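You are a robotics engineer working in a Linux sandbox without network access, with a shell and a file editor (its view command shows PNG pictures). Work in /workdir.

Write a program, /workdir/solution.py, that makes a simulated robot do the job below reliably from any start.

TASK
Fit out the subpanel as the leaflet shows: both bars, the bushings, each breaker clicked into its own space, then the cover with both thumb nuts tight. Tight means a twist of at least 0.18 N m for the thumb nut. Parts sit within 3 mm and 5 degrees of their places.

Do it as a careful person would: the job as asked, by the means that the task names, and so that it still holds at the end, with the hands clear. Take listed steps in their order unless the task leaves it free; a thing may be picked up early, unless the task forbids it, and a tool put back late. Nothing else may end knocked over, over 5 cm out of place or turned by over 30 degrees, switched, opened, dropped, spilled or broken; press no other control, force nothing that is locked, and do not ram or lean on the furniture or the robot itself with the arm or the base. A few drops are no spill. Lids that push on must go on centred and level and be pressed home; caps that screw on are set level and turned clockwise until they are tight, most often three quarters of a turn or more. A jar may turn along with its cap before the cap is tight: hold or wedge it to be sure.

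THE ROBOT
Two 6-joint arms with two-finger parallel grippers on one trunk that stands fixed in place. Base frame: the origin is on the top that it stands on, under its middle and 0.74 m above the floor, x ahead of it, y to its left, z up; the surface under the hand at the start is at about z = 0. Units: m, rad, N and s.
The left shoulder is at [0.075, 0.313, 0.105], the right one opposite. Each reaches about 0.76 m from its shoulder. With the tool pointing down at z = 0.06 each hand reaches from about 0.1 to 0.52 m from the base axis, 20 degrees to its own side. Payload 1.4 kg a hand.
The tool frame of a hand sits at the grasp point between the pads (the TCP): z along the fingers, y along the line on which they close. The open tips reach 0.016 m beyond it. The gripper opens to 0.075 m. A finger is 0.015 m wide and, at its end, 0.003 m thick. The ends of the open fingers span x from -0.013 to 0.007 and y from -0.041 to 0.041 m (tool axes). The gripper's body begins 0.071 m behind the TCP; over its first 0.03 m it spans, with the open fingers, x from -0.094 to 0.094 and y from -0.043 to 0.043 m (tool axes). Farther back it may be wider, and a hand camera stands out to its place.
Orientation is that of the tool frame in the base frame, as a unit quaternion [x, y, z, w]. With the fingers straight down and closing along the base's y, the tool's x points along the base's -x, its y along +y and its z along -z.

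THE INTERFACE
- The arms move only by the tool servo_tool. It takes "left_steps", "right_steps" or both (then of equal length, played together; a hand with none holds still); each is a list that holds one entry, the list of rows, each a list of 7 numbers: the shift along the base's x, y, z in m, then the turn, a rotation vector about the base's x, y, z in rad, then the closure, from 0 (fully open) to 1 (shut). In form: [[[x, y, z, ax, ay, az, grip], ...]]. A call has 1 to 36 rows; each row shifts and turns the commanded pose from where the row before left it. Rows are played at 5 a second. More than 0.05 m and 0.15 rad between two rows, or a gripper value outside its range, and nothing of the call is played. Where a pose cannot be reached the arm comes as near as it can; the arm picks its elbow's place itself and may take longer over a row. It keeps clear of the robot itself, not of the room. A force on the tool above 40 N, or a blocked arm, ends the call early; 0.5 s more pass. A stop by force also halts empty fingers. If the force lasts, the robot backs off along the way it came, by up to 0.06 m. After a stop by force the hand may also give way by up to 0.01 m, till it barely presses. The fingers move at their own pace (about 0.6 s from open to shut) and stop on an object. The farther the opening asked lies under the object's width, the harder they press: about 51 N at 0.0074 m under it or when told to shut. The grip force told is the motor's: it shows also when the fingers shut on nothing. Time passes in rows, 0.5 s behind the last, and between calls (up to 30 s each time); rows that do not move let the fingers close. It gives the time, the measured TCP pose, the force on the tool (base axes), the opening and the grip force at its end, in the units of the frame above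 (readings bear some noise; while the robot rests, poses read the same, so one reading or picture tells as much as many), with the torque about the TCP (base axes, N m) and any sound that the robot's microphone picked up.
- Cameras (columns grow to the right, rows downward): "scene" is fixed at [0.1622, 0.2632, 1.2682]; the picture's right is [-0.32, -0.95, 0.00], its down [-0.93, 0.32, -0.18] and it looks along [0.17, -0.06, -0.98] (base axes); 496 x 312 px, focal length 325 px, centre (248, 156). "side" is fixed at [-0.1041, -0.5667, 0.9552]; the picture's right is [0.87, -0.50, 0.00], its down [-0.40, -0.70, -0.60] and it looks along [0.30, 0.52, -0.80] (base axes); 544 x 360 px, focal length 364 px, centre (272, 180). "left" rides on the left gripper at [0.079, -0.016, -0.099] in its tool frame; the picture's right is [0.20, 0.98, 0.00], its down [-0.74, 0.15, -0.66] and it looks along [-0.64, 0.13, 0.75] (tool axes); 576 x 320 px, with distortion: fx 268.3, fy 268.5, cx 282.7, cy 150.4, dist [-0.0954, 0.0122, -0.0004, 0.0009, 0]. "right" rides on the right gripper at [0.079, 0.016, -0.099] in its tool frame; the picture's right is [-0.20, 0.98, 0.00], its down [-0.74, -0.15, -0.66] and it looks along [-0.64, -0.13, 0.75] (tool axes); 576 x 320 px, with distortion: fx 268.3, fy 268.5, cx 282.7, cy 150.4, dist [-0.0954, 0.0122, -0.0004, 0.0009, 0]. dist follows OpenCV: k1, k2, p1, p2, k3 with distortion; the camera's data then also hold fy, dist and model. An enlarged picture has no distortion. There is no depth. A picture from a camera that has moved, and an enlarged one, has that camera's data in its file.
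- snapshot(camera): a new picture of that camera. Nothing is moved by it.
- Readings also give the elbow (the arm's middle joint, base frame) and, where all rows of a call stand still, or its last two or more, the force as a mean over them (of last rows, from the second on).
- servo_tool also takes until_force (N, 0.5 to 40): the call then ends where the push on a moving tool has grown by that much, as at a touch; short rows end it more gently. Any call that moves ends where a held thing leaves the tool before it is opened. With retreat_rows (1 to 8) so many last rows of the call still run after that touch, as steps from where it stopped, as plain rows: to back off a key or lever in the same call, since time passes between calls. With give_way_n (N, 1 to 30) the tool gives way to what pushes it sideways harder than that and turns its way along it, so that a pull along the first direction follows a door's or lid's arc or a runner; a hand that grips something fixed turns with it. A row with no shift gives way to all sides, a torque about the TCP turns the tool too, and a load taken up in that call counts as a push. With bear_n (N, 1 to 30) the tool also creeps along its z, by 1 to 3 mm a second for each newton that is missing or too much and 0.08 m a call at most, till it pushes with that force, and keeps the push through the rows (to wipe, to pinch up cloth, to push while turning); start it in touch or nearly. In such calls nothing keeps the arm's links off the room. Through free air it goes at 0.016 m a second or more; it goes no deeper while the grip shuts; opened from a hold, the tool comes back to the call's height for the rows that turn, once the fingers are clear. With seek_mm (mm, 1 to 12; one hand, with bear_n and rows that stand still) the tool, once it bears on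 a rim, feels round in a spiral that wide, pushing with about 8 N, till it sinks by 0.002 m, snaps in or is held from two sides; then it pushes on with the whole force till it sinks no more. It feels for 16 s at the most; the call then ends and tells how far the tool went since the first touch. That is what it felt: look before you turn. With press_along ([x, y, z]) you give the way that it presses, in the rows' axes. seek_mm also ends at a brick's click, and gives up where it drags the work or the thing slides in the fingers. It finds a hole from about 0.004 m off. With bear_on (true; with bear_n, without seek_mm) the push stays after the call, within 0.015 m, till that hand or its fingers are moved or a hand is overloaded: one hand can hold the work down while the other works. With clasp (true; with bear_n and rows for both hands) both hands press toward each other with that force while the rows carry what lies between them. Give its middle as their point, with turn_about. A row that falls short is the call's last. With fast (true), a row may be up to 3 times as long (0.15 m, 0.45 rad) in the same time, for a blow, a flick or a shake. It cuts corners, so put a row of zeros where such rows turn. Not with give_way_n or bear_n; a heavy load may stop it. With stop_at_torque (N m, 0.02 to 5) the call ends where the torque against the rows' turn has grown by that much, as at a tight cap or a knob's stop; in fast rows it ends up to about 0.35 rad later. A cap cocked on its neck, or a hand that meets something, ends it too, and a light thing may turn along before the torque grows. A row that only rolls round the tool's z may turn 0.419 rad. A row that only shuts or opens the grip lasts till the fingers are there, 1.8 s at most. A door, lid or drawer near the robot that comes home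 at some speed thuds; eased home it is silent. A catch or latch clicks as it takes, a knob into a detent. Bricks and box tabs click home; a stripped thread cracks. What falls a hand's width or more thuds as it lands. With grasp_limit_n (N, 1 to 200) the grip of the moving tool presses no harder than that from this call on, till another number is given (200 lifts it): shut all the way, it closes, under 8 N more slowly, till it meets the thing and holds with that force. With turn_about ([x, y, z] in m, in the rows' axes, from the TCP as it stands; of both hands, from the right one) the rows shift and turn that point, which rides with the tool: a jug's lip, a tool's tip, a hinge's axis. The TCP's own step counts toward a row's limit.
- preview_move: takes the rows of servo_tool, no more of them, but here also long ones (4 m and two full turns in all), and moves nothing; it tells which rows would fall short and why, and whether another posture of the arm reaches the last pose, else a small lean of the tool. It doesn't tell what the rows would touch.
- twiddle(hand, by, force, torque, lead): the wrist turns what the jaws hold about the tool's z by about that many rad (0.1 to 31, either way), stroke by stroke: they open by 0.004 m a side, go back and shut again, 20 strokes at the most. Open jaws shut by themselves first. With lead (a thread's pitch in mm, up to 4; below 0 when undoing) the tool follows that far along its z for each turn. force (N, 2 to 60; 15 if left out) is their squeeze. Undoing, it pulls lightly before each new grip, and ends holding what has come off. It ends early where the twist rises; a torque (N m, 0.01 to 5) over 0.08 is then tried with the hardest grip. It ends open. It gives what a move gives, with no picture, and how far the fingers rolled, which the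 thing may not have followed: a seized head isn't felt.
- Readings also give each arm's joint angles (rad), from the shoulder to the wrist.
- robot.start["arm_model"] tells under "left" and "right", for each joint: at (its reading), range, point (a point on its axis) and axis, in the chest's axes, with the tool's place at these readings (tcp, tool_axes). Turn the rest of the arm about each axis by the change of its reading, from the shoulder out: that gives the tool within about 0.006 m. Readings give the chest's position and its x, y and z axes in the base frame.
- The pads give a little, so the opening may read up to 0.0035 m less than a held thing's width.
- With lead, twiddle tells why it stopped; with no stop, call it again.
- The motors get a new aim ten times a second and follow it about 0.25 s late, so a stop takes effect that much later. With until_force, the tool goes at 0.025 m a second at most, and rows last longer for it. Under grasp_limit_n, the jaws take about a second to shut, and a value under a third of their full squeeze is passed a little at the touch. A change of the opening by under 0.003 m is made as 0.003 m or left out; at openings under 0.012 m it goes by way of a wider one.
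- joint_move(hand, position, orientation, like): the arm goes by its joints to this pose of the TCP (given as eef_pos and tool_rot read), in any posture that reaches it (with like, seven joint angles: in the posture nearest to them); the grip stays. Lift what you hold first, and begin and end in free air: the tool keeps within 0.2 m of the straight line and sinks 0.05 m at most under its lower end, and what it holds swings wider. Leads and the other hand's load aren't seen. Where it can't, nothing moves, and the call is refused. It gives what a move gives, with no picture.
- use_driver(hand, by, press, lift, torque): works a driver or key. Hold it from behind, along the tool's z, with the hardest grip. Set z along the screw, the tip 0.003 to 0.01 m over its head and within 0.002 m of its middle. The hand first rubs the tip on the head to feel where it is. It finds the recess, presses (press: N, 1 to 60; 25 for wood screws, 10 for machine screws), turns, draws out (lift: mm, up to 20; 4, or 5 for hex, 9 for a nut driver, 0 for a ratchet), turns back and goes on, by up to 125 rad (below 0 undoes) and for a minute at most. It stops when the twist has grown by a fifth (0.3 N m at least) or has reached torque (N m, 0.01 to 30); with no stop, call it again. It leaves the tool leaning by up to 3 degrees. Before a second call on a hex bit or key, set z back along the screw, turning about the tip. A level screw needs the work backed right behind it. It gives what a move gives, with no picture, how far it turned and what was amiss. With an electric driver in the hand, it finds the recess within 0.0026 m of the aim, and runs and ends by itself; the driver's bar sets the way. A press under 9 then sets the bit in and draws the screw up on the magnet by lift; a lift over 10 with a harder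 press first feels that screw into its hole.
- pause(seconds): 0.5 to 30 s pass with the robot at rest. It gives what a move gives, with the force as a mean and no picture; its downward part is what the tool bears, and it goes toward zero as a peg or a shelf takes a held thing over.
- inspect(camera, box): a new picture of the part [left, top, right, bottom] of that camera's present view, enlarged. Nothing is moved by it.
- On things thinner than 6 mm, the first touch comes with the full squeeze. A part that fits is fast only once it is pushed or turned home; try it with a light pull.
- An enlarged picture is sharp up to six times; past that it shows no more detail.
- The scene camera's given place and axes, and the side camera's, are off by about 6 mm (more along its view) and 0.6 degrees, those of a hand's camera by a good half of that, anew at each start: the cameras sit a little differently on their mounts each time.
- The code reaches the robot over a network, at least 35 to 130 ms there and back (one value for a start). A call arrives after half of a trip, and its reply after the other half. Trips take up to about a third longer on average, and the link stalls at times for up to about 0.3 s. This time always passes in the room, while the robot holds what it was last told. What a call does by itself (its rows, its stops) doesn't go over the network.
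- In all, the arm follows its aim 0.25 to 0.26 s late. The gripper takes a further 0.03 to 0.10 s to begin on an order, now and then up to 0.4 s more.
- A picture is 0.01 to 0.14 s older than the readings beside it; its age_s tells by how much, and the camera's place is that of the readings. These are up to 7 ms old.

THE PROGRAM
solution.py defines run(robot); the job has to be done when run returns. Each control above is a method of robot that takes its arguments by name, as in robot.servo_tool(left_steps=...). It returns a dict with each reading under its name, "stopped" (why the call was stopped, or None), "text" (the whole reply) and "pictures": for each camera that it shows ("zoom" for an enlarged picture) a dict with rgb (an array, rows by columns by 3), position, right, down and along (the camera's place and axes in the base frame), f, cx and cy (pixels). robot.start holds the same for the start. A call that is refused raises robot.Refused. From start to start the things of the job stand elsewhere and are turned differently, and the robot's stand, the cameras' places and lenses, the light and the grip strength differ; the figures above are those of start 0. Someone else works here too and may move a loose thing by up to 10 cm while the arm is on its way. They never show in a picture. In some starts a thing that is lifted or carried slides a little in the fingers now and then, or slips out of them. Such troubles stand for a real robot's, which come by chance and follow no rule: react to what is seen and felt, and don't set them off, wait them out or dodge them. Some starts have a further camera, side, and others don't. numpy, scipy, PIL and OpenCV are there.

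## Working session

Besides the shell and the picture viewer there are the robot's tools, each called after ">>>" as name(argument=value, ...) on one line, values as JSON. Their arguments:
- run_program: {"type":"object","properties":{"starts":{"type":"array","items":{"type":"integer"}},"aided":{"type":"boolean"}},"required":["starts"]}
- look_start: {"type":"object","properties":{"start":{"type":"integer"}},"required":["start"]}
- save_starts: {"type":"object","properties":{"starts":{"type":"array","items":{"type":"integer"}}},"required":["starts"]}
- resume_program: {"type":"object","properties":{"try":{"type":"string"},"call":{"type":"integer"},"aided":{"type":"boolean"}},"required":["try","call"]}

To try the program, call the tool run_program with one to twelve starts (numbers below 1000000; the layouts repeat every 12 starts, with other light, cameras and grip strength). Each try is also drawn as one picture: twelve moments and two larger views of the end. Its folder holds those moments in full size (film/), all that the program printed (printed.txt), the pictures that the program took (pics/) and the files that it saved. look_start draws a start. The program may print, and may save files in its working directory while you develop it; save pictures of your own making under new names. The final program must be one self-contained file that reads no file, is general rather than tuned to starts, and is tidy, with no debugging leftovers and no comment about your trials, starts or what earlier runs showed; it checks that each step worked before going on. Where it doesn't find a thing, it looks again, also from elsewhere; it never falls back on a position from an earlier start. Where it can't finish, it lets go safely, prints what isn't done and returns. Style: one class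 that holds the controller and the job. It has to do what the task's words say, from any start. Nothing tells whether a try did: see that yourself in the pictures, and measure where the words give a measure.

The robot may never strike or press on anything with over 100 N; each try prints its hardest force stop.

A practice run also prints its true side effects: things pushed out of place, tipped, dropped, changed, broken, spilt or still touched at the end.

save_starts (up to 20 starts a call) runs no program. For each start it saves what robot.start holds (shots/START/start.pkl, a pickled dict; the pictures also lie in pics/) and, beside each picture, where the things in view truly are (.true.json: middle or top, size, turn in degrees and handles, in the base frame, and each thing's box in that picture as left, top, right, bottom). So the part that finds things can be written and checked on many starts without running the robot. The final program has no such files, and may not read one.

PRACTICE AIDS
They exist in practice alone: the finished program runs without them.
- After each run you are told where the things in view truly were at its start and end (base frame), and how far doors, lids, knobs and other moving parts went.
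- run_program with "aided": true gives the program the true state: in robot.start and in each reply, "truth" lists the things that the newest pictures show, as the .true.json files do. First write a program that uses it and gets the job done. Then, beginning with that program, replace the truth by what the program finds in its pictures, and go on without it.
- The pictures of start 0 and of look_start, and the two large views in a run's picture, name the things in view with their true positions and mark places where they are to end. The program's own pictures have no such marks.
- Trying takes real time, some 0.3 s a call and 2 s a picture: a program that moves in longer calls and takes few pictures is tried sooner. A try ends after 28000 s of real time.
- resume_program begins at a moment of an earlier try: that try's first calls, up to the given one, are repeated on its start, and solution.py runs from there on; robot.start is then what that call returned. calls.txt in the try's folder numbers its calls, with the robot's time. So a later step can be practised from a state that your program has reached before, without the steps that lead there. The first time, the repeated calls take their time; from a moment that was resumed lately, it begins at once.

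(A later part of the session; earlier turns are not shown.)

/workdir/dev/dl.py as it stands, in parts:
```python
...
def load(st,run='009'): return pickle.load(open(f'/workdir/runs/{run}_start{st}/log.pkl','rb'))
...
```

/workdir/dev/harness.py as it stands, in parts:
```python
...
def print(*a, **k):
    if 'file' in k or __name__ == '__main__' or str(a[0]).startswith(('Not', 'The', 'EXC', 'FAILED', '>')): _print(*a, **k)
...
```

```bash
cd /workdir; cat src/d_find.py; cat dev/mk.py dev/ed.py
```

```text
# ---------------------------------------------------------------- finding things on the table

# Logarithms of brightness, red / green and blue / green against the wood: mean, then spread.
TONES = [("wood", (0.0, 0.0, 0.0), (0.05, 0.015, 0.033)), ("wood", (-0.15, 0.02, -0.04), (0.13, 0.022, 0.045)),
         ("dark", (-0.70, -0.02, 0.08), (0.20, 0.04, 0.07)), ("grey", (-0.06, -0.05, 0.10), (0.17, 0.025, 0.04)),
         ("white", (0.17, -0.04, 0.08), (0.10, 0.03, 0.05)), ("red", (-0.70, 0.70, 0.0), (0.25, 0.20, 0.10)),
         ("orange", (-0.25, 0.32, -0.50), (0.20, 0.08, 0.16)), ("yellow", (0.0, 0.03, -0.72), (0.22, 0.06, 0.20)),
         ("blue", (-0.35, -0.32, 0.46), (0.22, 0.12, 0.14)), ("brass", (-0.32, 0.15, -0.50), (0.22, 0.05, 0.15)),
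         ("brown", (-0.22, 0.11, -0.21), (0.20, 0.035, 0.06))]
ALIKE = [("grey", "white"), ("yellow", "brass")]


def bare_wood(v, tone):
    """The tone that the bare table has across a picture."""
    small = tone[2::4, 2::4]
    uv = np.stack(np.meshgrid(np.arange(small.shape[1]), np.arange(small.shape[0])), -1) * 4.0 + 2
    place = on_level(v, uv, 0.0)
    table = (v.blind[2::4, 2::4] == 0) & (np.abs(place[..., 0] - 0.3) < 0.36) & (np.abs(place[..., 1]) < 0.95)
    if table.sum() < 100:
        table[:] = True
    warmth = small[..., 1] - small[..., 2]
    light = table & (small[..., 0] > np.percentile(small[table][:, 0], 80) - 0.4)
    near = light & (warmth >= np.percentile(warmth[light], 50))
    wood = np.zeros_like(small) + np.median(small[near], 0)
    span = float(np.sqrt(table.sum()))
    for blur, width in ((span / 4, 2.0), (span / 7, 1.5), (span / 12, 1.2), (span / 20, 1.0)):
        off = (small - wood) / width
        near = (v.blind[2::4, 2::4] == 0) & (np.abs(off) < [0.15, 0.04, 0.08]).all(-1) & (off[..., 2] - off[..., 1] < 0.06 / width)
        near = near.astype(np.float32) * np.where(table, 1, 0.3).astype(np.float32)
        wood += (cv2.GaussianBlur((small - wood) * near[..., None], (0, 0), blur)
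                 / (cv2.GaussianBlur(near, (0, 0), blur)[..., None] + 0.05))
    return cv2.resize(wood, tone.shape[1::-1])


def read_colours(v):
    """For each colour and pixel, how strongly the pixel speaks for it (1) or against it (-1)."""
    logs = np.log(cv2.GaussianBlur(v.rgb.astype(np.float32), (0, 0), 0.8) + 4)
    tone = np.dstack([logs[..., 1], logs[..., 0] - logs[..., 1], logs[..., 2] - logs[..., 1]])
    tone -= bare_wood(v, tone)
    like = np.zeros((len(COLOURS),) + tone.shape[:2], np.float32)
    for colour, mean, width in TONES:
        far = sum(((tone[..., k] - mean[k]) / width[k]) ** 2 for k in range(3))
        like[COLOURS.index(colour)] += (1 + far / 8) ** -5.5 / np.prod(width) ** 0.5
    like /= like.sum(0) + 1e-9
    for pair in ALIKE:
        both = [COLOURS.index(c) for c in pair]
        like[both] = like[both].sum(0)
    like[COLOURS.index("any")] = 1 - like[0]
    v.odds = (like - like[0]) * (v.blind == 0)
    v.odds[0] = -v.odds[COLOURS.index("any")]
    change = (cv2.Sobel(v.grey, cv2.CV_32F, 1, 0) ** 2 + cv2.Sobel(v.grey, cv2.CV_32F, 0, 1) ** 2).sum(2) / 64
    v.sharp = change / (change + 100)


def blot(v, bodies, grow=0):
    """Take convex bodies out of a picture."""
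    mask = np.zeros_like(v.blind)
    for body in bodies:
        paint(mask, v, body)
    mask = cv2.dilate(mask, np.ones((2 * grow + 1,) * 2, np.uint8))
    v.blind |= mask
    for maps in [v.odds] * (v.odds is not None) + list(v.strokes.values()):
        maps[:, mask > 0] = 0


def solids_of(thing):
    return [apply(thing.T, solid) for solid in thing.kind.shape.solids]


def facing_spots(v, s, T, most=150):
    """Places, colours and shares of the points on a shape's near faces."""
    rays = apply(inv(T), v.T[:3, 3]) - s.spot
    area = s.area * (rays * s.facing).sum(1) / norm(rays, axis=1)
    i = np.flatnonzero(area > 0.05 * s.area)
    i = i[np.argsort((i * 0.618034) % 1)[:most]]
    return apply(T, s.spot[i]), s.tint[i], area[i] / area[i].sum()


def around(v, k, T):
    """Points on the table just outside a thing's outline."""
    outline = cv2.convexHull(pixels(v, apply(T, k.shape.corners)).astype(np.float32))[:, 0]
    outline = np.vstack([outline, outline[:1]])
    length = np.r_[0, np.cumsum(norm(np.diff(outline, axis=0), axis=1))]
    at = np.linspace(0, length[-1], 40, endpoint=False)
    points = on_level(v, np.c_[np.interp(at, length, outline[:, 0]), np.interp(at, length, outline[:, 1])], 0.0)
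    along = np.roll(points, -1, 0) - np.roll(points, 1, 0)
    out = np.cross(along, UP) / (norm(along, axis=1)[:, None] + 1e-9)
    return points + out * np.sign(((points - points.mean(0)) * out).sum()) * (3 * MM + 0.06 * k.size)


def colour_scores(v, k, T, shifts):
    points, tint, share = facing_spots(v, k.shape, T)
    return (lookup(v.odds, tint, pixels(v, points + shifts[:, None])) @ share
            + 0.4 * lookup(v.odds, 0, pixels(v, around(v, k, T) + shifts[:, None])).mean(1))


def judge(v, k, T, others=()):
    """How well a thing explains the picture, by colour and edges, and how much of it shows."""
    s, eye = k.shape, apply(inv(T), v.T[:3, 3])
    area = s.area * ((eye - s.spot) * s.facing).sum(1) / norm(eye - s.spot, axis=1)
    front = np.flatnonzero(area > 0)
    front = front[~hidden(s.hulls, eye, s.spot[front])]
    i = in_sight(v, s, T, s.spot, area > 0, others)
    found = NS(kind=k, T=T, shown=area[i].sum() / max(area[front].sum(), 1e-9), colour=0.0, cap=0.0, edges=0.0, score=0.0)
    if len(i) >= 8:
        odds = lookup(v.odds, s.tint[i], pixels(v, apply(T, s.spot[i])))
        cap = s.tint[i] == COLOURS.index(k.cap or ("dark" if k.name in ("nut", "neutral bar") else k.key))
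        found.colour = float(odds @ area[i] / area[i].sum())
        found.cap = float(odds[cap].mean()) if cap.any() else 0.0
        found.edges = fit(v, s, T, spread(*[0.2] * 6), (2,), others).match
        bare = lookup(v.odds, 0, pixels(v, around(v, k, T))).mean()
        found.score = 0.5 * found.colour + 0.2 * found.cap + 0.2 * bare + 1.5 * found.edges + 0.2 * min(found.shown, 0.7)
    return found


def toggle_vote(v, s, T, others=()):
    """Between 1 and -1: whether a picture shows a breaker's dark toggle where it should be, or on the opposite side."""
    light, levels = np.log(v.rgb.max(2) + 10.0)[None], []
    parts = [[hull for hull, solid in zip(s.hulls, s.solids) if round(solid[:, 2].max() / MM) == top] for top in (46, 60, 69)]
    for place, opposite in ((T, T @ rz(180)), (T @ rz(180), T)):
        facing = ((apply(inv(place), v.T[:3, 3]) - s.spot) * s.facing).sum(1) > 0
        points = apply(place, s.spot[in_sight(v, s, place, s.spot, facing & (s.spot[:, 2] > 61 * MM), others)])
        eye, beyond = apply(inv(opposite), v.T[:3, 3]), apply(inv(opposite), 2 * points - v.T[:3, 3])
        body, cap, toggle = (hidden(hulls, eye, beyond) for hulls in parts)
        points = points[~toggle & (cap | ~body)]
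        if len(points) < 3:
            return 0.0
        levels.append(np.median(lookup(light, 0, pixels(v, points))))
    contrast = levels[1] - levels[0]
    return float(np.sign(contrast) * np.clip(abs(contrast) / 0.4 - 0.6, 0, 1) * min(1, v.f / norm(v.T[:3, 3] - T[:3, 3]) / 2500))


def lying_spread(k, shift, swing):
    """The doubt (mm, degrees) about a thing that lies on the table; the cover can lie aslant on its stand."""
    return spread(shift, shift, 6, 2.5, 2.5, swing) if k.name == "cover" else spread(shift, shift, 0.2, 0.15, 0.15, swing)


def polish(v, k, T, reach, swing):
    """The best fit within some mm and degrees of a pose on the table."""
    s, shifts = k.shape, grid(reach, reach / 4)
    blur = max(1.5, round(reach / 10 * MM * v.f / norm(v.T[:3, 3] - T[:3, 3])))
    trials = [about(apply(T, s.centre), np.r_[0, 0, 0, 0, 0, rad(a)]) @ T for a in np.linspace(-swing, swing, 5)]
    scores = np.array([0.5 * colour_scores(v, k, t, shifts) + edge_scores(v, s, t, shifts, blur=blur) * blur / 1.5 for t in trials])
    a, b = np.unravel_index(scores.argmax(), scores.shape)
    return judge(v, k, fit(v, s, shifted(trials[a], shifts[b]), lying_spread(k, 7, 8), (2 * blur + 2, blur + 2, 2)).T)


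def search_at(v, k, seed, rests):
    """The best ways for a thing to lie where its main colour shows at a pixel."""
    s, tries = k.shape, []
    reach = max(0.4 * k.size, norm(s.centre - s.corners, axis=1).max() - k.size / 2) / MM
    shifts, step = grid(reach, reach / (5 if reach < 25 else 8)), 10 if k.size < 0.1 else 6
    for r in rests:
        for yaw in k.yaws(r, step):
            T = rz(yaw) @ k.rests[r]
            T = shifted(T, on_level(v, seed, 0.0) * [1, 1, 0])
            points, tint, share = facing_spots(v, s, T)
            share = share * ((tint == COLOURS.index(k.key)) + 1e-6)
            middle = share @ points / share.sum()
            T = shifted(T, on_level(v, seed, middle[2]) - middle)
            scores = colour_scores(v, k, T, shifts)
            if k.key == "grey":
                scores += 2 * edge_scores(v, s, T, shifts)
            tries.append((scores.max(), shifted(T, shifts[scores.argmax()])))
    tries.sort(key=lambda t: -t[0])
    picked = []
    for score, T in tries:
        if score > max(0.2, 0.75 * tries[0][0]) and len(picked) < 5 and all(distance(T, o)[1] > 2.2 * step for o in picked):
            picked.append(T)
    return [polish(v, k, T, max(reach / 5, 3), step * 0.7) for T in picked]


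def seeds(v, k):
    """Pixels within the arms' reach where a thing's main colour and edges are densest, the best first."""
    size = k.size * v.f / norm(v.T[:3, 3] - on_level(v, np.array(v.blind.shape[::-1]) / 2, 0.0))
    shrink = max(1, int(size / 8))
    colour, sharp = (cv2.GaussianBlur(cv2.resize(m, None, fx=1 / shrink, fy=1 / shrink, interpolation=cv2.INTER_AREA),
                                      (0, 0), size / shrink / 3.5)
                     for m in (v.odds[COLOURS.index(k.key)].clip(0, 1), v.sharp * (v.blind == 0)))
    pale = k.key == "grey"
    dense = (colour + 0.1) * sharp if pale else colour
    rows, columns = np.nonzero((dense >= cv2.dilate(dense, np.ones((5, 5), np.uint8))) & (dense > (0.015 if pale else 0.15)))
    uv = ((np.c_[columns, rows] + 0.5) * shrink - 0.5)[np.argsort(-dense[rows, columns])]
    x, y, _ = on_level(v, uv, 0.0).T
    return uv[(x > -0.13) & (np.hypot(x - 0.06, np.abs(y) - 0.3) < 0.7 + 2 * k.size)], size


PLAUSIBLE, CERTAIN_NEAR, CERTAIN = 1.35, 1.62, 1.9


def plausible(found, cap=0.0):
    return found.score > PLAUSIBLE and found.shown > 0.35 and (found.kind.cap is None or found.cap > cap)


def find(v, kinds, most, every_rest, certain):
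    """Up to so many things of these kinds, which share their main colour, and the finds that score less than certain.

    Each certain one is taken out of the picture.
    """
    things, doubtful, tried = [], [], []
    while len(things) < most and len(tried) < 2 * most + 8:
        points, size = seeds(v, kinds[0])
        fresh = [p for p in points if all(norm(p - old) > size / 4 for old in tried)]
        if not fresh:
            break
        tried.append(fresh[0])
        (x, y), r = fresh[0].astype(int), int(size) + 1
        for k in kinds:
            window = v.odds[COLOURS.index(k.cap or "any"), max(0, y - r):y + r, max(0, x - r):x + r]
            if (window > 0.5).sum() > 0.02 * size ** 2:
                doubtful += filter(plausible, search_at(v, k, fresh[0], range(len(k.rests)) if every_rest else k.usual))
        doubtful.sort(key=lambda f: -f.score)
        if doubtful and doubtful[0].score > certain:
            things.append(doubtful.pop(0))
            blot(v, solids_of(things[-1]), 2)
            doubtful = list(filter(plausible, (judge(v, f.kind, f.T) for f in doubtful)))
    return things, doubtful


# The leaflet's title and drawings: from, to across the sheet, and from, to up its slope (mm).
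PRINT = np.array([(-72, 195, 270, 290), (112, 188, 195, 245), (12, 88, 188, 235), (-88, -12, 188, 235), (-200, -130, 178, 222),
                  (105, 195, 88, 135), (28, 100, 88, 140), (-85, -16, 100, 145), (-188, -112, 100, 145),
                  (55, 148, 12, 68), (-152, -50, 3, 71)])


def find_leaflet(v):
    """The leaflet, by the pattern of its print; as a list, which is empty if it is not there."""
    y, up = np.stack(np.meshgrid(np.arange(-200, 201, 20), np.arange(8, 297, 20))).reshape(2, -1, 1)
    paper = ~((y > PRINT[:, 0]) & (y < PRINT[:, 1]) & (up > PRINT[:, 2]) & (up < PRINT[:, 3])).any(1)
    sheet = np.c_[-96 + 0.4646 * up, y, 0.8855 * up] * MM
    light = np.pad([cv2.GaussianBlur(v.grey[..., 1], (0, 0), 5), v.blind == 0], ((0, 0), (1, 1), (1, 1)))

    def likeness(T, shifts):
        uv = pixels(v, apply(T, sheet) + shifts[:, None]) + 1
        seen = lookup(light, 1, uv)
        a, b = (seen * (x - (seen * x).sum(1)[:, None] / (seen.sum(1)[:, None] + 1)) for x in (lookup(light, 0, uv), paper))
        return (a * b).sum(1) / (norm(a, axis=1) * norm(b, axis=1) + 1) * np.sqrt(seen.mean(1))

    T, shifts = np.eye(4), grid(900, 20) + [0.65, 0, 0]
    for shifts, yaws in ((shifts[np.abs(shifts[:, 0] - 0.7) < 0.22], range(-35, 36, 7)), (grid(16, 4), range(-4, 5))):
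        scores = np.array([likeness(T @ rz(yaw), shifts) for yaw in yaws])
        i, j = np.unravel_index(scores.argmax(), scores.shape)
        T = shifted(T @ rz(yaws[i]), shifts[j])
    return [NS(kind=KINDS["leaflet"], T=T, score=2 + scores.max())] * int(scores.max() > 0.45)


def track(v, k, T, doubt, others=()):
    """The best fit of a thing that is expected at T, give or take a covariance."""
    s, rng, starts = k.shape, np.random.default_rng(0), [T]
    i = seen_edges(v, s, T, others)
    if len(i) < 12:
        return fit(v, s, T, doubt, (2,), others)
    i = i[::max(1, len(i) // 120)]
    centre, root = apply(T, s.centre), np.linalg.cholesky(doubt)
    uv, n = edge_normals(v, s, T, i)
    layer = np.round(np.arctan2(n[:, 1], n[:, 0]) * 8 / np.pi).astype(int) % 8
    rates = pixel_rates(v, apply(T, s.edge[i]), centre) @ root
    wander = np.sqrt((rates ** 2).sum((1, 2)).mean())
    if wander > 1.2:
        points, tint, share = facing_spots(v, s, T, 80)
        spots, spot_rates = pixels(v, points), pixel_rates(v, points, centre) @ root
        draws, width = 1.5 * rng.normal(size=(int(min(150 * wander, 3000)), 6)), 1.5
        for blur in [b for b in (6, 3) if b < wander / 2] + [1.5, 1.5]:
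            scores = lookup(strokes(v, blur), layer, uv + np.moveaxis(rates @ draws.T, -1, 0)).mean(1) * blur / 1.5
            if v.odds is not None:
                scores += 0.3 * lookup(v.odds, tint, spots + np.moveaxis(spot_rates @ draws.T, -1, 0)) @ share
            best = draws[np.argsort(0.001 * (draws ** 2).sum(1) - scores)[:20]]
            width *= 0.45
            draws = np.vstack([best, np.repeat(best, 25, 0) + width * rng.normal(size=(500, 6))])
        picked = [np.zeros(6)]
        for draw in best:
            if len(picked) < 3 and all(np.sqrt(((rates @ (draw - old)) ** 2).sum(1).mean()) > 2.5 for old in picked):
                picked.append(draw)
        starts = [about(centre, root @ draw) @ T for draw in picked]
    fits = [fit(v, s, start, 4 * doubt, (5, 3, 2) if wander > 1.2 else (3, 2), others, T) for start in starts]
    for f in fits:
        off = apart(s, f.T, T)
        f.surprise = off @ np.linalg.solve(doubt, off)
    return max(fits, key=lambda f: f.match - 0.002 * f.surprise)
import sys,glob
def core(): return ''.join(open(f).read() for f in sorted(glob.glob('/workdir/src/[a-z]_*.py')))
if __name__=='__main__':
    src=core(); open('/workdir/dev/core.py','w').write(src)
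    if len(sys.argv)>1:
        open('/workdir/solution.py','w').write(src+('' if sys.argv[1]=='final' else '\n\nimport sys; sys.path.insert(0,"/workdir/dev")\n'+''.join(open(f'/workdir/dev/{a}.py').read() for a in sys.argv[1:])))
import glob
def sub(f,a,b,n=1):
    f=glob.glob(f'/workdir/src/{f}_*.py')[0] if len(f)==1 else f
    s=open(f).read(); assert s.count(a)>=1,(f,a); open(f,'w').write(s.replace(a,b,n))
def method(f,name,new):
    """replace a whole def (method or function) by name"""
    import re
    f=glob.glob(f'/workdir/src/{f}_*.py')[0]; s=open(f).read()
    m=re.search(r'^( *)def %s\(.*?(?=\n\n+(?:\1)?[^\s]|\n\n+ {0,4}(?:def |@|# ---)|\n*\Z)'%name,s,re.S|re.M); assert m,name
    open(f,'w').write(s[:m.start()]+new.strip('\n')+s[m.end():])
```

```bash
cd /workdir; cat src/b_shapes.py | tail -n +60; cat src/e_body.py
```

```text
            hull = planes(solid)
            for plane, corner in zip(hull, solid[list(range(k)) + [k, 0]]):
                on = solid[np.abs(solid @ plane[:3] + plane[3]) < 1e-6]
                u = (on[1] - on[0]) / norm(on[1] - on[0])
                axes = np.array([u, np.cross(plane[:3], u)])
                low, high = ((on - corner) @ axes.T).min(0), ((on - corner) @ axes.T).max(0)
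                counts = np.maximum(1, np.round((high - low) / (patch * MM))).astype(int)
                grid = np.stack(np.meshgrid(*[(np.arange(n) + 0.5) / n for n in counts]), -1).reshape(-1, 2)
                points = corner + (low + grid * (high - low)) @ axes
                points = points[inside([hull], points - 1e-5 * plane[:3]) & ~inside(hulls, points + 1e-4 * plane[:3])]
                tint = np.full(len(points), COLOURS.index(colour))
                for mark, other in marks:
                    if other and faces(mark)[-2] @ plane[:3] > 0.9:
                        tint[inside([planes(mark)], points - 1e-4 * plane[:3])] = COLOURS.index(other)
                area = np.prod((high - low) / counts) * (0.1 if mirror and abs(plane[2]) < 0.5 else 1)
                spots += [np.r_[p, plane[:3], area, t] for p, t in zip(points, tint)]
    E, S = np.array(edges), np.array(spots)
    P, N1, N2, flat = E[:, :3], E[:, 6:9], E[:, 9:12], E[:, 12] > 0
    one, two, both = (inside(hulls, P + 1e-4 * d) for d in (N1 - N2, N2 - N1, N1 + N2))
    E = E[flat | ~(one | two | both) | ((one ^ two) & both)]
    corners = np.vstack([s for s, _ in solids])
    if mirror:
        E = E[(E[:, 2] > 14 * MM) | (np.arange(len(E)) % 3 == 0)]
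    return NS(solids=[s for s, _ in solids], hulls=hulls, corners=corners,
              centre=(corners.min(0) + corners.max(0)) / 2,
              edge=E[:, :3], along=E[:, 3:6], side1=E[:, 6:9], side2=E[:, 9:12],
              rounded=((E[:, 6:9] * E[:, 9:12]).sum(1) > 0.8) & (E[:, 12] == 0),
              spot=S[:, :3], facing=S[:, 3:6], area=S[:, 6], tint=S[:, 7].astype(int))


COLOURS = ["wood", "dark", "grey", "white", "red", "orange", "yellow", "blue", "brass", "brown", "any"]
PITCH, RAIL_X, RAIL_TOP, RIM = 25.4, 26.0, 12.0, 62.0
BAR_X, BAR_Y, BAR_SEAT = -51.0, 58.0, 26.0
WALL_X, NOTCHES, NOTCH_SEAT = -93.5, (70.0, 0.0, -70.0), 36.0
POST_X, POST_Y, POST_TOP, THREAD = -35.0, 126.0, 77.0, 5.5
STAND = 10 * MM


def box_shape():
    steel = [block(-95, 95, -145, 145, 0, 3), block(92, 95, -145, 145, 3, RIM), block(-95, -92, -145, 145, 3, 40)]
    cuts = [-145, -82, -58, -12, 12, 58, 82, 145]
    steel += [block(-95, -92, cuts[i], cuts[i + 1], 40, RIM) for i in (0, 2, 4, 6)]
    dark, small = [block(RAIL_X - 44, RAIL_X + 44, -109, 109, 3, RAIL_TOP)], []
    for s in (-1, 1):
        steel.append(block(-92, 92, s * 142, s * 145, 3, RIM))
        lip = [(RAIL_TOP, 37.5), (18, 37.5), (22, 40.5), (22, 44), (RAIL_TOP, 44)]
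        dark.append(prism([(z, RAIL_X + s * x) for z, x in lip], -109, 109, 1))
        small.append(block(BAR_X - 7.8, BAR_X + 7.8, s * BAR_Y - 45.8, s * BAR_Y + 45.8, 3, BAR_SEAT))
        small += [prism(ring(BAR_X, s * BAR_Y + y, 2.8), BAR_SEAT, 36) for y in (-32, 32)]
        small += [prism(ring(POST_X, s * POST_Y, 6.5, 16), 3, 61), prism(ring(POST_X, s * POST_Y, 3), 61, POST_TOP)]
    for y in (np.arange(8) - 3.5) * PITCH:
        small += [block(40, 56, y - 0.9, y + 0.9, RAIL_TOP, 23), block(-4, 8, y - 0.9, y + 0.9, RAIL_TOP, 22)]
    return shape([(s, "any") for s in steel] + [(s, "dark") for s in dark] + [(s, None) for s in small],
                 step=3.0, patch=12.0)


def breaker_shape(colour, poles):
    half = poles * PITCH / 2 - 0.4
    solids = [(block(-37, 37, -half, half, 13, 46), "dark"), (block(-20, 20, 0.1 - half, half - 0.1, 46, 60), colour)]
    middles = (np.arange(poles) - (poles - 1) / 2) * PITCH
    for y in middles:
        solids.append((block(2.7, 10.7, y - 6, y + 6, 60, 69), "dark"))
    for s in (-1, 1):
        foot = [(3.1 + middles[-1], 0), (half - 2, 0), (half, 3), (half, 13), (1.5 + middles[-1], 13), (1.5 + middles[-1], 4)]
        solids.append((prism([(s * y, z) for y, z in foot], -37, 37, 0), "dark"))
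    if poles > 1:
        solids.append((block(-37, 37, -11, 11, 0, 13), "dark"))
    return shape(solids, [(prism(ring(-28.5, y, 3.5, 6), 46, 48), None) for y in middles])


def bushing_shape():
    solids = [(block(-11.5, 11.5, -2, 2, 6.5, 26), "red")]
    solids += [(prism([(s * 3.7, 0), (s * 8, 0), (s * 8, 26), (s * 2, 26), (s * 2, 4)], -16, 16, 0), "red") for s in (-1, 1)]
    return shape(solids, [(prism(ring(14, 0, 6.1, 16), 0, s * 8, 1), "dark") for s in (-1, 1)], step=1.5, patch=3.0)


def bar_shape(colour):
    screws = [(prism(ring(x, 0, 2.9, 8), 15, 17.6), None) for x in range(-20, 21, 10)]
    holes = [(prism(ring(x, 0, 3.6), 0, 15), "dark") for x in (-32, 32)]
    return shape([(block(-45, 45, -7, 7, 0, 15), colour)] + screws, holes, step=1.5, patch=3.5, mirror=colour == "grey")


def nut_shape():
    return shape([(prism(ring(0, 0, 13, 32), 3, 15), "grey"), (prism(ring(0, 0, 7, 8), 0, 3), None)],
                 [(prism(ring(0, 0, 3.3, 16), 3, 15), "dark")], step=1.2, patch=2.5, mirror=True)


def cover_shape():
    sheet = [block(-97, 4.5, -147, 147, 0, 2), block(47.6, 97, -147, 147, 0, 2),
             block(4.5, 47.6, 103.7, 147, 0, 2), block(4.5, 47.6, -147, -103.7, 0, 2), block(-18, -10, -30, 30, 2, 22)]
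    marks = [(prism(ring(POST_X, s * POST_Y, 4), 0, 2), None) for s in (-1, 1)]
    marks += [(block(-78.6, -44.7, -55, 55, 0, 2), "white"), (block(-63.7, -44.7, -55, 55, 0, 2), "red")]
    return shape([(s, "grey") for s in sheet], marks, step=3.0, patch=9.0)


def leaflet_shape():
    return shape([(prism([(1, -96), (264, 42), (263, 44), (0, -94)], -210, 210, 1), "any")], step=8.0, patch=22.0)


def carton_shape():
    return shape([(block(-45, 45, -65, 65, 0, 70), "brown")], step=4.0, patch=12.0)


def resting(s, turned):
    """The pose of a shape that lies on the table, turned so, with its middle over the origin."""
    corners = apply(turned, s.corners)
    return shifted(turned, -np.r_[apply(turned, s.centre)[:2], corners[:, 2].min()])


def settled(k, T):
    """The nearest pose in which a thing lies flat on the table."""
    rest = max(k.rests, key=lambda r: r[2, :3] @ T[2, :3])
    R = T[:3, :3] @ rest[:3, :3].T
    return shifted(turn(2, np.arctan2(R[1, 0] - R[0, 1], R[0, 0] + R[1, 1])) @ rest, apply(T, k.shape.centre) * [1, 1, 0])


def kind(name, s, key, size, rests=(), usual=(0,), symmetry=360, cap=None):
    """A sort of thing: its shape, main colour and rough size (mm), and the ways it can lie."""
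    def yaws(rest, step):
        if name == "box":
            return range(-42, 43, step)
        return range(0, 360 if name == "nut" and abs(rests[rest][2, 2]) < 0.5 else symmetry, step)
    rests = [resting(s, turned) for turned in (np.eye(4), *rests)]
    if name == "cover":
        rests = [shifted(rests[0], STAND * UP)]
    return NS(name=name, family=name.split()[-1], shape=s, key=key, size=size * MM, symmetry=symmetry, cap=cap,
              rests=rests, usual=usual, yaws=yaws)


SIDES = (rx(90), rx(-90), ry(90), ry(-90), rx(180))
KINDS = {k.name: k for k in [
    kind("box", box_shape(), "dark", 200),
    kind("cover", cover_shape(), "grey", 200),
    kind("leaflet", leaflet_shape(), "white", 260),
    kind("carton", carton_shape(), "brown", 100, symmetry=180),
    *[kind(colour + " breaker", breaker_shape(colour, poles), "dark", 50, SIDES[:4], (1, 2), cap=colour)
      for colour, poles in (("orange", 2), ("yellow", 1), ("blue", 1), ("white", 1))],
    kind("bushing", bushing_shape(), "red", 22, SIDES, symmetry=180),
    kind("ground bar", bar_shape("brass"), "brass", 30, SIDES, symmetry=180),
    kind("neutral bar", bar_shape("grey"), "grey", 30, SIDES, symmetry=180),
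    kind("nut", nut_shape(), "grey", 22, (rx(90), rx(180)), symmetry=1)]}
MASS = {"cover": 0.5, "breaker": 0.12, "bar": 0.1}
SLAB = shape([(block(-97, 97, -147, 147, 0, 20), "grey")], step=50, patch=50)


# ---------------------------------------------------------------- the robot's body

def tube(a, b, radius):
    """Points whose hull is a capsule."""
    ball = np.array([(x, y, z) for x in (-1, 0, 1) for y in (-1, 0, 1) for z in (-1, 0, 1) if x or y or z], float)
    ball *= radius / norm(ball, axis=1)[:, None]
    return np.vstack([a + ball, b + ball])


# One finger, level by level: z, x from, x to, thickness (mm).
FINGER = [(16, -7, 5, 3), (8, -13, 7, 5), (0, -20, 7, 8), (-22, -42, 8, 15), (-37, -62, 9, 23), (-50, -94, 10, 30),
          (-64, -94, 10, 30)]
PALM = [block(-94, 10, -48, 48, -88, -62), block(-94, -10, -34, 34, -140, -88)]


def finger(side, gap, first=0, last=None):
    """Corners (m, tool frame) of some levels of a finger."""
    return np.array([(x, side * (gap / MM / 2 + y), z) for z, x0, x1, thick in FINGER[first:last]
                     for x in (x0, x1) for y in (0, thick)]) * MM


def stalk(hand):
    """The middle of a hand's camera, and where its stalk leaves the wrist (tool frame)."""
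    return np.array([0.086, 0.017 if hand == "right" else -0.017, -0.108]), np.array([-0.044, 0, -0.112])


def hand_bodies(hand, gap):
    camera, root = stalk(hand)
    return ([finger(s, gap, i, i + 2) for s in (-1, 1) for i in range(len(FINGER) - 1)] + PALM
            + [tube(camera, camera, 0.024), tube(camera, root, 0.012)])


def arm_bodies(frames, hand, gap):
    """Convex bodies of an arm, as points in the base frame."""
    at = [T[:3, 3] for T in frames]
    crook = apply(frames[2], np.array([-0.055, 0, 0.045]))
    return ([tube(at[0], at[0] + 0.1 * UP, 0.045), tube(at[1], at[2], 0.045), tube(at[2], crook, 0.052),
             tube(crook, at[3], 0.045), tube(at[3], at[4], 0.052), tube(at[4], apply(frames[5], 0.05 * UP), 0.045)]
            + [apply(frames[6], body) for body in hand_bodies(hand, gap)])


def along_edges(solid, spacing):
    """Points on the edges of a prism."""
    k = len(solid) // 2
    pairs = [(a + i, a + (i + 1) % k) for a in (0, k) for i in range(k)] + [(i, k + i) for i in range(k)]
    points = np.vstack([np.linspace(solid[a], solid[b], int(norm(solid[a] - solid[b]) / spacing) + 2) for a, b in pairs])
    return np.unique(points.round(5), axis=0)


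def finger_points(gap, spacing):
    rails = [finger(side, gap).reshape(-1, 4, 3) for side in (-1, 1)]
    rails = [r[:, k] for r in rails for k in range(4)] + [r[2:, 1::2].mean(1) for r in rails]
    return np.vstack([np.linspace(a, b, int(norm(a - b) / spacing) + 1, endpoint=False)
                      for rail in rails for a, b in zip(rail, rail[1:])])


def hand_outline(hand):
    """Points (tool frame) on or in the shut hand, how each moves as the hand opens, and the room (m) that each needs."""
    camera, root = stalk(hand)
    fingers, palm = finger_points(1e-6, 0.009), along_edges(PALM[0], 0.012)
    balls = [(camera, 0.019), (root - 0.013 * UP, 0.034)] + [(root + t * (camera - root), 0.009) for t in (0.4, 0.55, 0.7, 0.85)]
    points = np.vstack([fingers, palm, [centre for centre, _ in balls]])
    opens = np.sign(points) * [0, 0.5, 0] * (np.arange(len(points)) < len(fingers))[:, None]
    radii = np.r_[np.zeros(len(fingers) + len(palm)), [radius for _, radius in balls]]
    return points, opens, radii + 0.0005 + 0.04 * norm(points - [0, 0, 0.014], axis=1)


OUTLINES = {hand: hand_outline(hand) for hand in HANDS}


def hand_points(hand, gaps):
    points, opens, needs = OUTLINES[hand]
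    return points + np.asarray(gaps)[..., None, None] * opens, needs


def capsules(frames):
    """An arm from its foot to its hand, as ends and radii."""
    at, sideways = [T[..., :3, 3] for T in frames], 0.015 * frames[0][..., :3, 1]
    crook = at[2] + frames[2][..., :3, :3] @ [-0.055, 0, 0.045]
    return [(at[0], at[0] + 0.05 * UP, 0.045), (at[1] - sideways, at[1] + sideways, 0.045), (at[1], at[2], 0.032),
            (at[2], crook, 0.05), (crook, at[3], 0.042), (at[3], at[4], 0.045),
            (at[4], at[5] + 0.05 * frames[5][..., :3, 2], 0.042)]


def from_capsules(points, bodies):
    """Distances of points (..., n, 3) from the nearest of some capsules."""
    out = np.inf
    for a, b, radius in bodies:
        a, b = a[..., None, :], b[..., None, :]
        t = (((points - a) * (b - a)).sum(-1) / ((b - a) ** 2).sum(-1)).clip(0, 1)
        out = np.minimum(out, norm(points - a - t[..., None] * (b - a), axis=-1) - radius)
    return out


def from_solids(solids, hulls, points, most):
    """Distances of points (n, 3) from the nearest of some convex solids, up to a most for each."""
    out = np.zeros(len(points)) + most
    for solid, hull in zip(solids, hulls):
        i = np.flatnonzero(points[:, 2] < solid[:, 2].max() + out)
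        away = norm(np.maximum(np.maximum(solid.min(0) - points[i], points[i] - solid.max(0)), 0), axis=1)
        i, away = i[away < out[i]], away[away < out[i]]
        out[i] = np.minimum(out[i], np.maximum(away, (points[i] @ hull[:, :3].T + hull[:, 3]).max(1)))
    return out


def clearance(obstacles, points, needs, most):
    """For sets of points (sets, n, 3), the least room that is left to shapes at their places."""
    flat, need = points.reshape(-1, 3), np.tile(needs, len(points))
    out = np.full(len(flat), most)
    for s, T, extra in obstacles:
        corners, reach = apply(T, s.corners), out + need + extra
        low, high = corners.min(0), corners.max(0)
        i = np.flatnonzero(flat[:, 2] < high[2] + reach)
        i = i[(np.maximum(low[:2] - flat[i, :2], flat[i, :2] - high[:2]) < reach[i, None]).all(1)]
        if len(i):
            out[i] = from_solids(s.solids, s.hulls, apply(inv(T), flat[i]), reach[i]) - need[i] - extra
    return out.reshape(points.shape[:2]).min(1)


FOOT = shape([(block(-38, 38, -102, 102, 0, 8), "dark")], step=50, patch=50)
POLE = [(np.array([-0.02, 0, 0]), np.array([-0.02, 0, 0.03]), 0.064), (np.array([-0.02, 0, 0]), np.array([-0.2, 0, 0.6]), 0.04)]
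TRUNK = [tube(*capsule) for capsule in POLE]

# The robot's own idea of its body, which it never lets overlap: frame (0: the arm's plate), ends and radius (mm).
GUARDED = [(1, (11, 0, 117), (24, 0, 106), 51), (2, (14, 0, 30), (-33, 0, 252), 45), (3, (0, -34, 10), (-20, 34, 20), 62)]
GUARDED_POLE = [(0, (22, 0, 18), (0, 0, 74), 46), (0, (35, 0, 0), (-177, 0, 600), 28)]
GUARDED_ARM = [(4, (20, 0, 9), (-56, 0, 76), 34), (3, (-30, 0, 100), (0, 0, 252), 28)]


def guarded_hand(hand):
    """The fingers count as wide open."""
    fingers = [bar for s in (-1, 1) for bar in ((7, (2, s * 38, 7), (3, s * 52, -61), -1),
                                                (7, (-11, s * 36, 6), (-84, s * 61, -64), -4),
                                                (7, (-84, s * 50, -68), (-3, s * 51, -65), 6))]
    return fingers + [(7, (78, 18 if hand == "right" else -18, -113), (-44, 0, -112), 8), (7, (-44, 0, -90), (-44, 0, -177), 20)]


def placed(bars, frames):
    """Capsules in the base frame."""
    return [(*np.moveaxis(apply(frames[i], np.array([a, b]) * MM), -2, 0), radius * MM) for i, a, b, radius in bars]


def from_guard(hand, frames, theirs):
    """How far an arm stays from where the robot would hold it back, by its frames and the other arm's as they read."""
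    bars = placed(guarded_hand(hand) + GUARDED_ARM, frames)
    points = np.stack([a + t * (b - a) for a, b, _ in bars for t in np.linspace(0, 1, 5)], 1)
    radii, n = np.repeat([radius for *_, radius in bars], 5), -5 * len(GUARDED_ARM)
    feet = np.min([norm(np.maximum(np.abs(points - plate[:3, 3] - 0.031 * UP) - [0.028, 0.096, 0.018], 0), axis=-1)
                   for plate in (frames[0], theirs[0])], 0) - 0.021
    others = from_capsules(points, placed(GUARDED, theirs) + placed(GUARDED_POLE, [np.eye(4)]))
    return np.minimum((from_capsules(points[:, :n], placed(GUARDED[:2], frames)) - radii[:n]).min(1),
                      (np.minimum(feet, others) - radii).min(1))


def as_room(leeway):
    """The guard is only known to some millimetres, and coming up against it does no harm."""
    return np.maximum(0.4 * (leeway + 4 * MM), leeway - 8 * MM)


def way_out(T):
    """The shift, one unit high, by which open fingers come off a thing: upward along their pads."""
    up = UP - T[..., 2:3, 1] * T[..., :3, 1]
    return up / np.maximum(up[..., 2:], 0.5)


# ---------------------------------------------------------------- ways to hold things

OPEN, SPARE = 0.075, 10 * MM


def grasps_of(s, axis, width, aim, depth, limits, rolls, towards=2, cost=0.0, steepest=-1):
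    """Grasps (tool poses in a thing's frame) that close along one of its axes, rolled about that axis.

    Unrolled, the fingers come down the axis named by towards. Their tips lie some depth beyond the aim and
    within the limits (mm). Grasps rolled no more than steepest also serve to fit the thing into its place.
    """
    closing, found = np.eye(3)[axis], []
    tip, opened = np.array([(-7, 0, 16), (5, 0, 16)]) * MM, finger_points(width * MM + SPARE, 2 * MM)
    for roll in rolls:
        for y in (closing, -closing):
            z = rot(closing * rad(roll)) @ -np.eye(3)[towards]
            G = pose(np.zeros(3), np.c_[np.cross(y, z), y, z])
            G = shifted(G, np.array(aim) * MM - apply(G, np.array([-2.5, 0, 16 - depth]) * MM))
            low, high = np.array(limits[0]) * MM - apply(G, tip).min(0), np.array(limits[1]) * MM - apply(G, tip).max(0)
            G = shifted(G, np.where(low > high, (low + high) / 2, np.clip(0, low, high)))
            for lift in np.arange(0, 4, 0.5):
                if from_solids(s.solids, s.hulls, apply(mm(z=lift) @ G, opened), 0.01).min() > 3.2 * MM:
                    G = mm(z=lift) @ G
                    found.append(NS(G=G, pick=G, width=width * MM, opening=width * MM + SPARE, axis=axis, odd=False,
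                                    cost=cost + 0.08 * lift, fitting=(roll / 50) ** 2 if abs(roll) <= steepest else np.inf))
                    break
    return found


def ways_to_hold(k):
    s, upright, around = k.shape, range(-60, 61, 10), range(-180, 180, 20)
    half, both_ways = s.corners[:, 1].max() / MM, [*upright, 135, 180, 225]
    if k.family == "breaker":
        sides = [roll for roll in range(-180, 180, 15) if abs(abs(roll) - 90) <= 45]
        return (grasps_of(s, 0, 40, (0, 0, 55), 6, [(0, 3.5 - half, 49.5), (0, half - 3.5, 70)], range(-120, 121, 6), steepest=18)
                + grasps_of(s, 1, 2 * half, (0, 0, 36), 4, [(-34, 0, 3), (34, 0, 44)], range(-120, 121, 20), cost=0.1)
                + [g for x in (-29, 29) for g in grasps_of(s, 2, 46, (x, 0, 23), 6, [(-36, 3.5 - half, 23), (36, half - 3.5, 23)],
                                                          sides, towards=0, cost=0.5)])
    if k.family == "bar":
        return (grasps_of(s, 1, 14, (0, 0, 7.5), 5, [(-40, 0, 3), (40, 0, 12)], both_ways, steepest=30)
                + grasps_of(s, 2, 15, (0, 0, 7.5), 4, [(-40, -4, 7.5), (40, 4, 7.5)], range(-180, 180, 15), towards=1, cost=0.3))
    if k.family == "bushing":
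        return (grasps_of(s, 1, 16, (0, 0, 13), 7, [(-13, 0, 4), (13, 0, 22)], sorted({*upright, *around}), steepest=40)
                + grasps_of(s, 0, 32, (0, 0, 20), 4, [(0, -5, 14), (0, 5, 23)], range(-180, 180, 5), cost=0.3, steepest=50))
    if k.family == "nut":
        one = grasps_of(s, 1, 25.4, (0, 0, 8), 4, [(-9, 0, 4), (9, 0, 11)], [*both_ways, -90, 90], steepest=0)
        for g in one:
            g.G[:2, 3] *= np.isinf(g.fitting)
        return [NS(**{**vars(g), "G": rz(yaw) @ g.G, "pick": rz(yaw) @ g.G}) for yaw in range(0, 180, 30) for g in one]
    return grasps_of(s, 0, 8, (-14, 0, 13), 8, [(-14, -25, 5.5), (-14, 25, 20)], upright, steepest=30)


def grips_of(k):
    """The blocks of a thing that fingers can close on: axis, and least and greatest x, y and z (mm)."""
    half = k.shape.corners[:, 1].max() / MM
    return {"breaker": [(0, (-20, -half, 46), (20, half, 60)), (1, (-37, -half, 0), (37, half, 46)),
                        (2, (20, -half, 0), (37, half, 46)), (2, (-37, -half, 0), (-20, half, 46)),
                        (2, (-20, -half, 0), (2, half, 60))],
            "bar": [(axis, (-45, -7, 0), (45, 7, 15)) for axis in (1, 2)],
            "bushing": [(axis, (-16, -8, 0), (16, 8, 26)) for axis in range(3)],
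            "nut": [(1, (-6, -12.7, 3), (6, 12.7, 15)), (2, (-9, -9, 0), (9, 9, 15))],
            "cover": [(0, (-18, -30, 2), (-10, 30, 22))]}[k.family]


def leaning(rng, count, most):
    """Directions that point downward and lean by up to so many degrees."""
    lean, azimuth = rad(most) * np.sqrt(rng.random(count)), rng.uniform(0, 2 * np.pi, count)
    return np.c_[np.sin(lean) * np.cos(azimuth), np.sin(lean) * np.sin(azimuth), -np.cos(lean)]


def axes_of(y, z):
    """Poses at the origin, by their y and z axes."""
    T = np.tile(np.eye(4), (len(y), 1, 1))
    T[:, :3, :3] = np.stack([np.cross(y, z), y, z], -1)
    return T


def touches(k, place, count):
    """Ways to set the tips of the shut fingers, or of one open finger, on the top of a thing, in the form of grasps."""
    rng, s, found = np.random.default_rng(count), k.shape, []
    top = apply(place, s.spot[s.facing @ place[2, :3] > 0.9])
    top = top[top[:, 2] > top[:, 2].max() - MM]
    for opening, sides in ((0.0, (-1, 1)), (OPEN, (-1,)), (OPEN, (1,))):
        spots = top.mean(0) + (top[rng.integers(len(top), size=count)] - top.mean(0)) * rng.uniform(0, 0.7, (count, 1))
        z = leaning(rng, count, 55)
        y = np.cross(z, rng.normal(size=(count, 3)))
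        tools = axes_of(y / norm(y, axis=1)[:, None], z)
        tips = apply(tools, np.vstack([finger(side, opening, 0, 1) for side in sides]))
        weights = np.exp(-(tips[..., 2:] - tips[..., 2:].min(1, keepdims=True)) / MM)
        tools[:, :3, 3] = spots - (weights * tips).sum(1) / weights.sum(1)
        points = apply(tools, np.vstack([finger(side, opening) for side in (-1, 1)]))
        points[points[..., 2] > top[0, 2] - 1.5 * MM] += UP
        free = clearance([(s, place, 0)], points, np.zeros(points.shape[1]), 0.01) > 6 * MM
        costs = 2 * (1 + z[:, 2]) + norm(spots - top.mean(0), axis=1) / 0.02 + 5 * opening
        found += [NS(G=G, opening=opening, cost=cost) for G, cost in zip(inv(place) @ tools[free], costs[free])]
    return found


def odd_grasps(k, place, reachable):
    """Grasps that pick a thing that lies awkwardly tilted or skewed to its faces; the fingers then square it up."""
    rng, found, count = np.random.default_rng(0), [], 12000
    pad = np.array([(x, 0, z) for z in np.arange(15, -12, -2) for x in np.arange(4, -7 - 0.75 * (16 - z), -2)]) * MM
    for axis, low, high in grips_of(k):
        low, high, normal = np.array(low) * MM, np.array(high) * MM, place[:3, axis]
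        if abs(normal[2]) > 0.5:
            continue
        width, thin = high[axis] - low[axis], high[axis] - low[axis] < 0.017
        z = leaning(rng, count, 60)
        spin = turn(2, rng.uniform(0, 2 * np.pi, count) * (k.family == "nut" and axis == 1))
        skew = rng.normal(0, rad(25 if thin else 8), count)
        y = (turn(2, skew) @ place @ spin)[:, :3, axis] * rng.choice([-1, 1], (count, 1))
        y = np.cross(z, np.cross(UP, y))
        y /= norm(y, axis=1)[:, None]
        G = inv(place @ spin) @ axes_of(y, z)
        aim = np.where(np.arange(3) == axis, (low + high) / 2, rng.uniform(low, high, (count, 3)))
        G[:, :3, 3] = aim - G[:, :3, :3] @ [-0.001, 0, 0.016]
        tilt, square = np.abs(np.arcsin(y[:, 2])), np.abs(G[:, axis, 1])
        opening = np.minimum(width / square + 0.02 * np.abs(np.tan(skew)) + 0.015 * np.tan(tilt) + SPARE - 2 * MM, OPEN)
        i = np.flatnonzero((tilt < rad(28)) & (square > 0.68) & (apply(place, aim)[:, 2] < 0.04))
        i = i[reachable(place @ spin[i] @ G[i])][:1200]
        areas = []
        for side in (-1, 1):
            points = apply(G[i], pad) + side * G[i, None, :3, 1] * (width / 2 / square[i])[:, None, None]
            areas.append(4 * np.delete((points > low) & (points < high), axis, -1).all(-1).sum(1))
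        i, area = i[np.min(areas, 0) > 50], np.min(areas, 0)[np.min(areas, 0) > 50]
        fingers = finger_points(1e-6, 3 * MM)
        fingers = fingers[fingers[:, 2] > -0.04]
        fingers = apply(spin[i] @ G[i], fingers + np.sign(fingers) * [0, 0.5, 0] * opening[i, None, None])
        free = (clearance([(k.shape, np.eye(4), 0)], fingers, np.zeros(fingers.shape[1]), 0.01) > 2.2 * MM) \
            & (apply(place, fingers)[..., 2].min(1) > 2 * MM)
        cost = 1 + (tilt[i] / rad(20)) ** 2 + (skew[i] / rad(35 if thin else 15)) ** 2 + 60 / area \
            + 10 * norm(aim[i] - k.shape.centre, axis=1)
        for j, c in zip(i[free], cost[free]):
            swing = np.cross(G[j, :3, 1], np.eye(3)[axis] * np.sign(G[j, axis, 1]))
            squared = about(aim[j], np.r_[0, 0, 0, swing / np.sinc(np.arcsin(norm(swing)) / np.pi)]) @ G[j]
            found.append(NS(G=spin[j] @ squared, pick=spin[j] @ G[j], width=width, opening=opening[j], axis=axis, odd=True,
                            cost=c, fitting=np.inf))
    return found


for each in KINDS.values():
    each.grasps = ways_to_hold(each) if each.name not in ("box", "leaflet", "carton") else []
    skin = np.vstack([each.shape.edge, each.shape.spot])
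    each.skin = np.vstack([each.shape.corners[::1 + len(each.shape.corners) // 50], skin[::1 + len(skin) // 110]])
```

```bash
cd /workdir; ls runs | tail -5; grep -h -i "would meet\|short by" runs/03[67]*/*.txt | cut -c1-420 | head -8; sed -n 1,60p src/b_shapes.py | head -20; cat dev/planlib.py dev/rawlib.py
```

```text
033_start143
034_start142
035_start142
036_start142
037_start142


# ---------------------------------------------------------------- shapes (sizes in mm)

def prism(outline, low, high, axis=2):
    """Corners (m) of a convex outline drawn out along an axis."""
    outline = np.array(outline, float)
    ends = [np.c_[outline, np.full(len(outline), h)] for h in (low, high)]
    return np.roll(np.vstack(ends), axis + 1, 1) * MM


def block(x0, x1, y0, y1, z0, z1):
    return prism([(x0, y0), (x1, y0), (x1, y1), (x0, y1)], z0, z1)


def ring(x, y, radius, corners=12):
    a = np.arange(corners) * 2 * np.pi / corners
    return np.c_[x + radius * np.cos(a), y + radius * np.sin(a)]


# offline: plan and route the whole job kinematically from the surveys of t_surv.py
exec(open('/workdir/dev/rawlib.py').read())
class G(Fitter):
    def held_back(s,a,Q): return None
def surveyed(n):
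    F=G.__new__(G); F.__dict__.update(_U(open(f'/tmp/sv{n}.pkl','rb')).load())
    for t in F.things: t.lost=False
    for h in F.hints[:1]: F.adopt(None,h)
    return F
def put(F,a,q): F.note_pose(a,F.reading_for(a,q))
import sys,glob; sys.path.insert(0,'/workdir'); sys.path.insert(0,'/workdir/dev')
exec(open('/workdir/dev/core.py').read()); exec(open('/workdir/dev/harness.py').read())
import mont
def raw(path):
    d=_U(open(path,'rb')).load(); v=view(dict(rgb=cv2.imdecode(d['jpg'],1),f=d['f'],cx=d['c'][0]+.5,cy=d['c'][1]+.5),d['T']); v.blind=cv2.imdecode(d['blind'],0); v.d=NS(**d); return v
def draw(v,items,scale=1,col=(0,255,0)):
    im=cv2.resize(v.rgb[...,::-1],None,fx=scale,fy=scale,interpolation=cv2.INTER_CUBIC)
    for s,T in items:
        for u in pixels(v,apply(T,s.edge[seen_edges(v,s,T)])): cv2.circle(im,tuple(np.round(((u+.5)*scale-.5)*8).astype(int)),5,col,-1,cv2.LINE_AA,3)
    return im
class _R:
    Refused=KeyError; truth=None; calls=0
def state(run,call=None):
    n,s=run.split('_'); ps=sorted(glob.glob(f'/workdir/runs/{int(n):03d}_start{s}/state_*.pkl'),key=lambda p:int(p.split('_')[-1][:-4]))
    if call=='all': return [int(p.split('_')[-1][:-4]) for p in ps]
    F=Fitter.__new__(Fitter); F.__dict__.update(_U(open([p for p in ps if p.endswith(f'_{call}.pkl')][0],'rb')).load()); F.robot=_R(); return F
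def pic(run,call):
    n,s=run.split('_'); return raw(f'/workdir/runs/{int(n):03d}_start{s}/raw/{call}.pkl')
def moves(run):
    n,s=run.split('_'); f=open(f'/workdir/runs/{int(n):03d}_start{s}/moves.pkl','rb'); calls=[int(l.split()[0]) for l in open(f'/workdir/runs/{int(n):03d}_start{s}/log.txt') if '   mv ' in l]
    return {c:NS(**dict(zip('name r0 P read force stop o'.split(),pickle.load(f)))) for c in calls}
def why(F,a,Q,gap,skip=None,lim=0.012):
    frames,b=links(a.base,Q),F.other(a); local,needs=hand_points(a.name,gap); points,bodies=apply(frames[6],local),capsules(frames); o={'leeway':F.leeway(a,Q,F.parking(b))}
    if a.held and a.held is not skip:
        skin=apply(a.held.T,a.held.kind.skin); S=apply(frames[6],skin); points,needs=np.concatenate([points,S],1),np.r_[needs,0.02*norm(skin,axis=1)]
    o['table']=3*(points[...,2]-needs).min(1); o['slats']=(F.over_slats(points)-needs).min(1)
    for i,(s,T,e) in enumerate(F.obstacles(skip)):
        nm=next((k.name for k in KINDS.values() if k.shape is s),'foot')+str(i); o[nm]=clearance([(s,T,e)],points,needs,0.025)
        if o[nm][0]<lim: d=clearance([(s,T,e)],points[0][:,None],np.zeros(1),0.03); j=d.argmin(); print('   ',nm,'nearest tool point',_f(apply(inv(frames[6][0]),points[0,j])/MM,0),'at %.1f'%(d[j]/MM),'in thing',_f(apply(inv(T),points[0,j])/MM,0))
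    return {k:_f(v/MM) for k,v in o.items() if v.min()<lim}
```

```bash
cd /workdir; ls runs/037_start142 runs/036_start142; grep -rh -i "would meet" runs/03[4567]*/ --include=*.txt | cut -c1-500 | head -5; tail -n 12 runs/037_start142/log.txt | cut -c1-200; python3 - <<'E'
import pickle,glob
for f in glob.glob('/workdir/runs/036_start142/*.pkl'):
    if 'state' in f or 'moves' in f: continue
    d=pickle.load(open(f,'rb')); print(f,type(d),len(d)); 
    for x in d:
        if 'would meet' in str(x): print(str(x)[-700:]); break
E
```

```text
runs/036_start142:
calls.txt
film
film.png
log.txt
moves.pkl
near.pkl
pics
printed.txt
solution.py
state_1222.pkl

runs/037_start142:
calls.txt
film
film.png
log.txt
moves.pkl
pics
printed.txt
solution.py
state_134.pkl
  File "solution.py", line 2177, in persist
    work(*arguments)
    ~~~~^^^^^^^^^^^^
  File "solution.py", line 2344, in logged
    try: work(*a)
         ~~~~^^^^
  File "solution.py", line 2365, in one
    th=min(F.at_hand('nut'),key=lambda t:t.T[0,3]); m=F.plan_drag(th); F.drag(m.arm,m.thing,m.touch,m.shift)
                                                                              ^^^^^
AttributeError: 'NoneType' object has no attribute 'arm'

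 134   231 == MARK end real 279 cpu 184 pics 0 rss 263
/workdir/runs/036_start142/near.pkl <class 'list'> 1115
(np.True_, array([[ 0.98966737,  0.13838475,  0.0375253 ,  0.13434631],
       [ 0.08183213, -0.76004732,  0.64469495, -0.37928686],
       [ 0.11773696, -0.63496278, -0.76351835,  0.02994545],
       [ 0.        ,  0.        ,  0.        ,  1.        ]]), array([-1.52448776,  0.07011917,  2.401142  ,  1.30710021, -0.04208927,
        1.41486037]), np.float64(-0.008602993782835154), np.float64(0.0015386108384231826), [10], "right hand would fall short: row 10, 11, 12 (row 10: the arm would meet the robot's body; short by 0.004 m and 0.017 rad; no clear posture reaches the last pose from here)")
```

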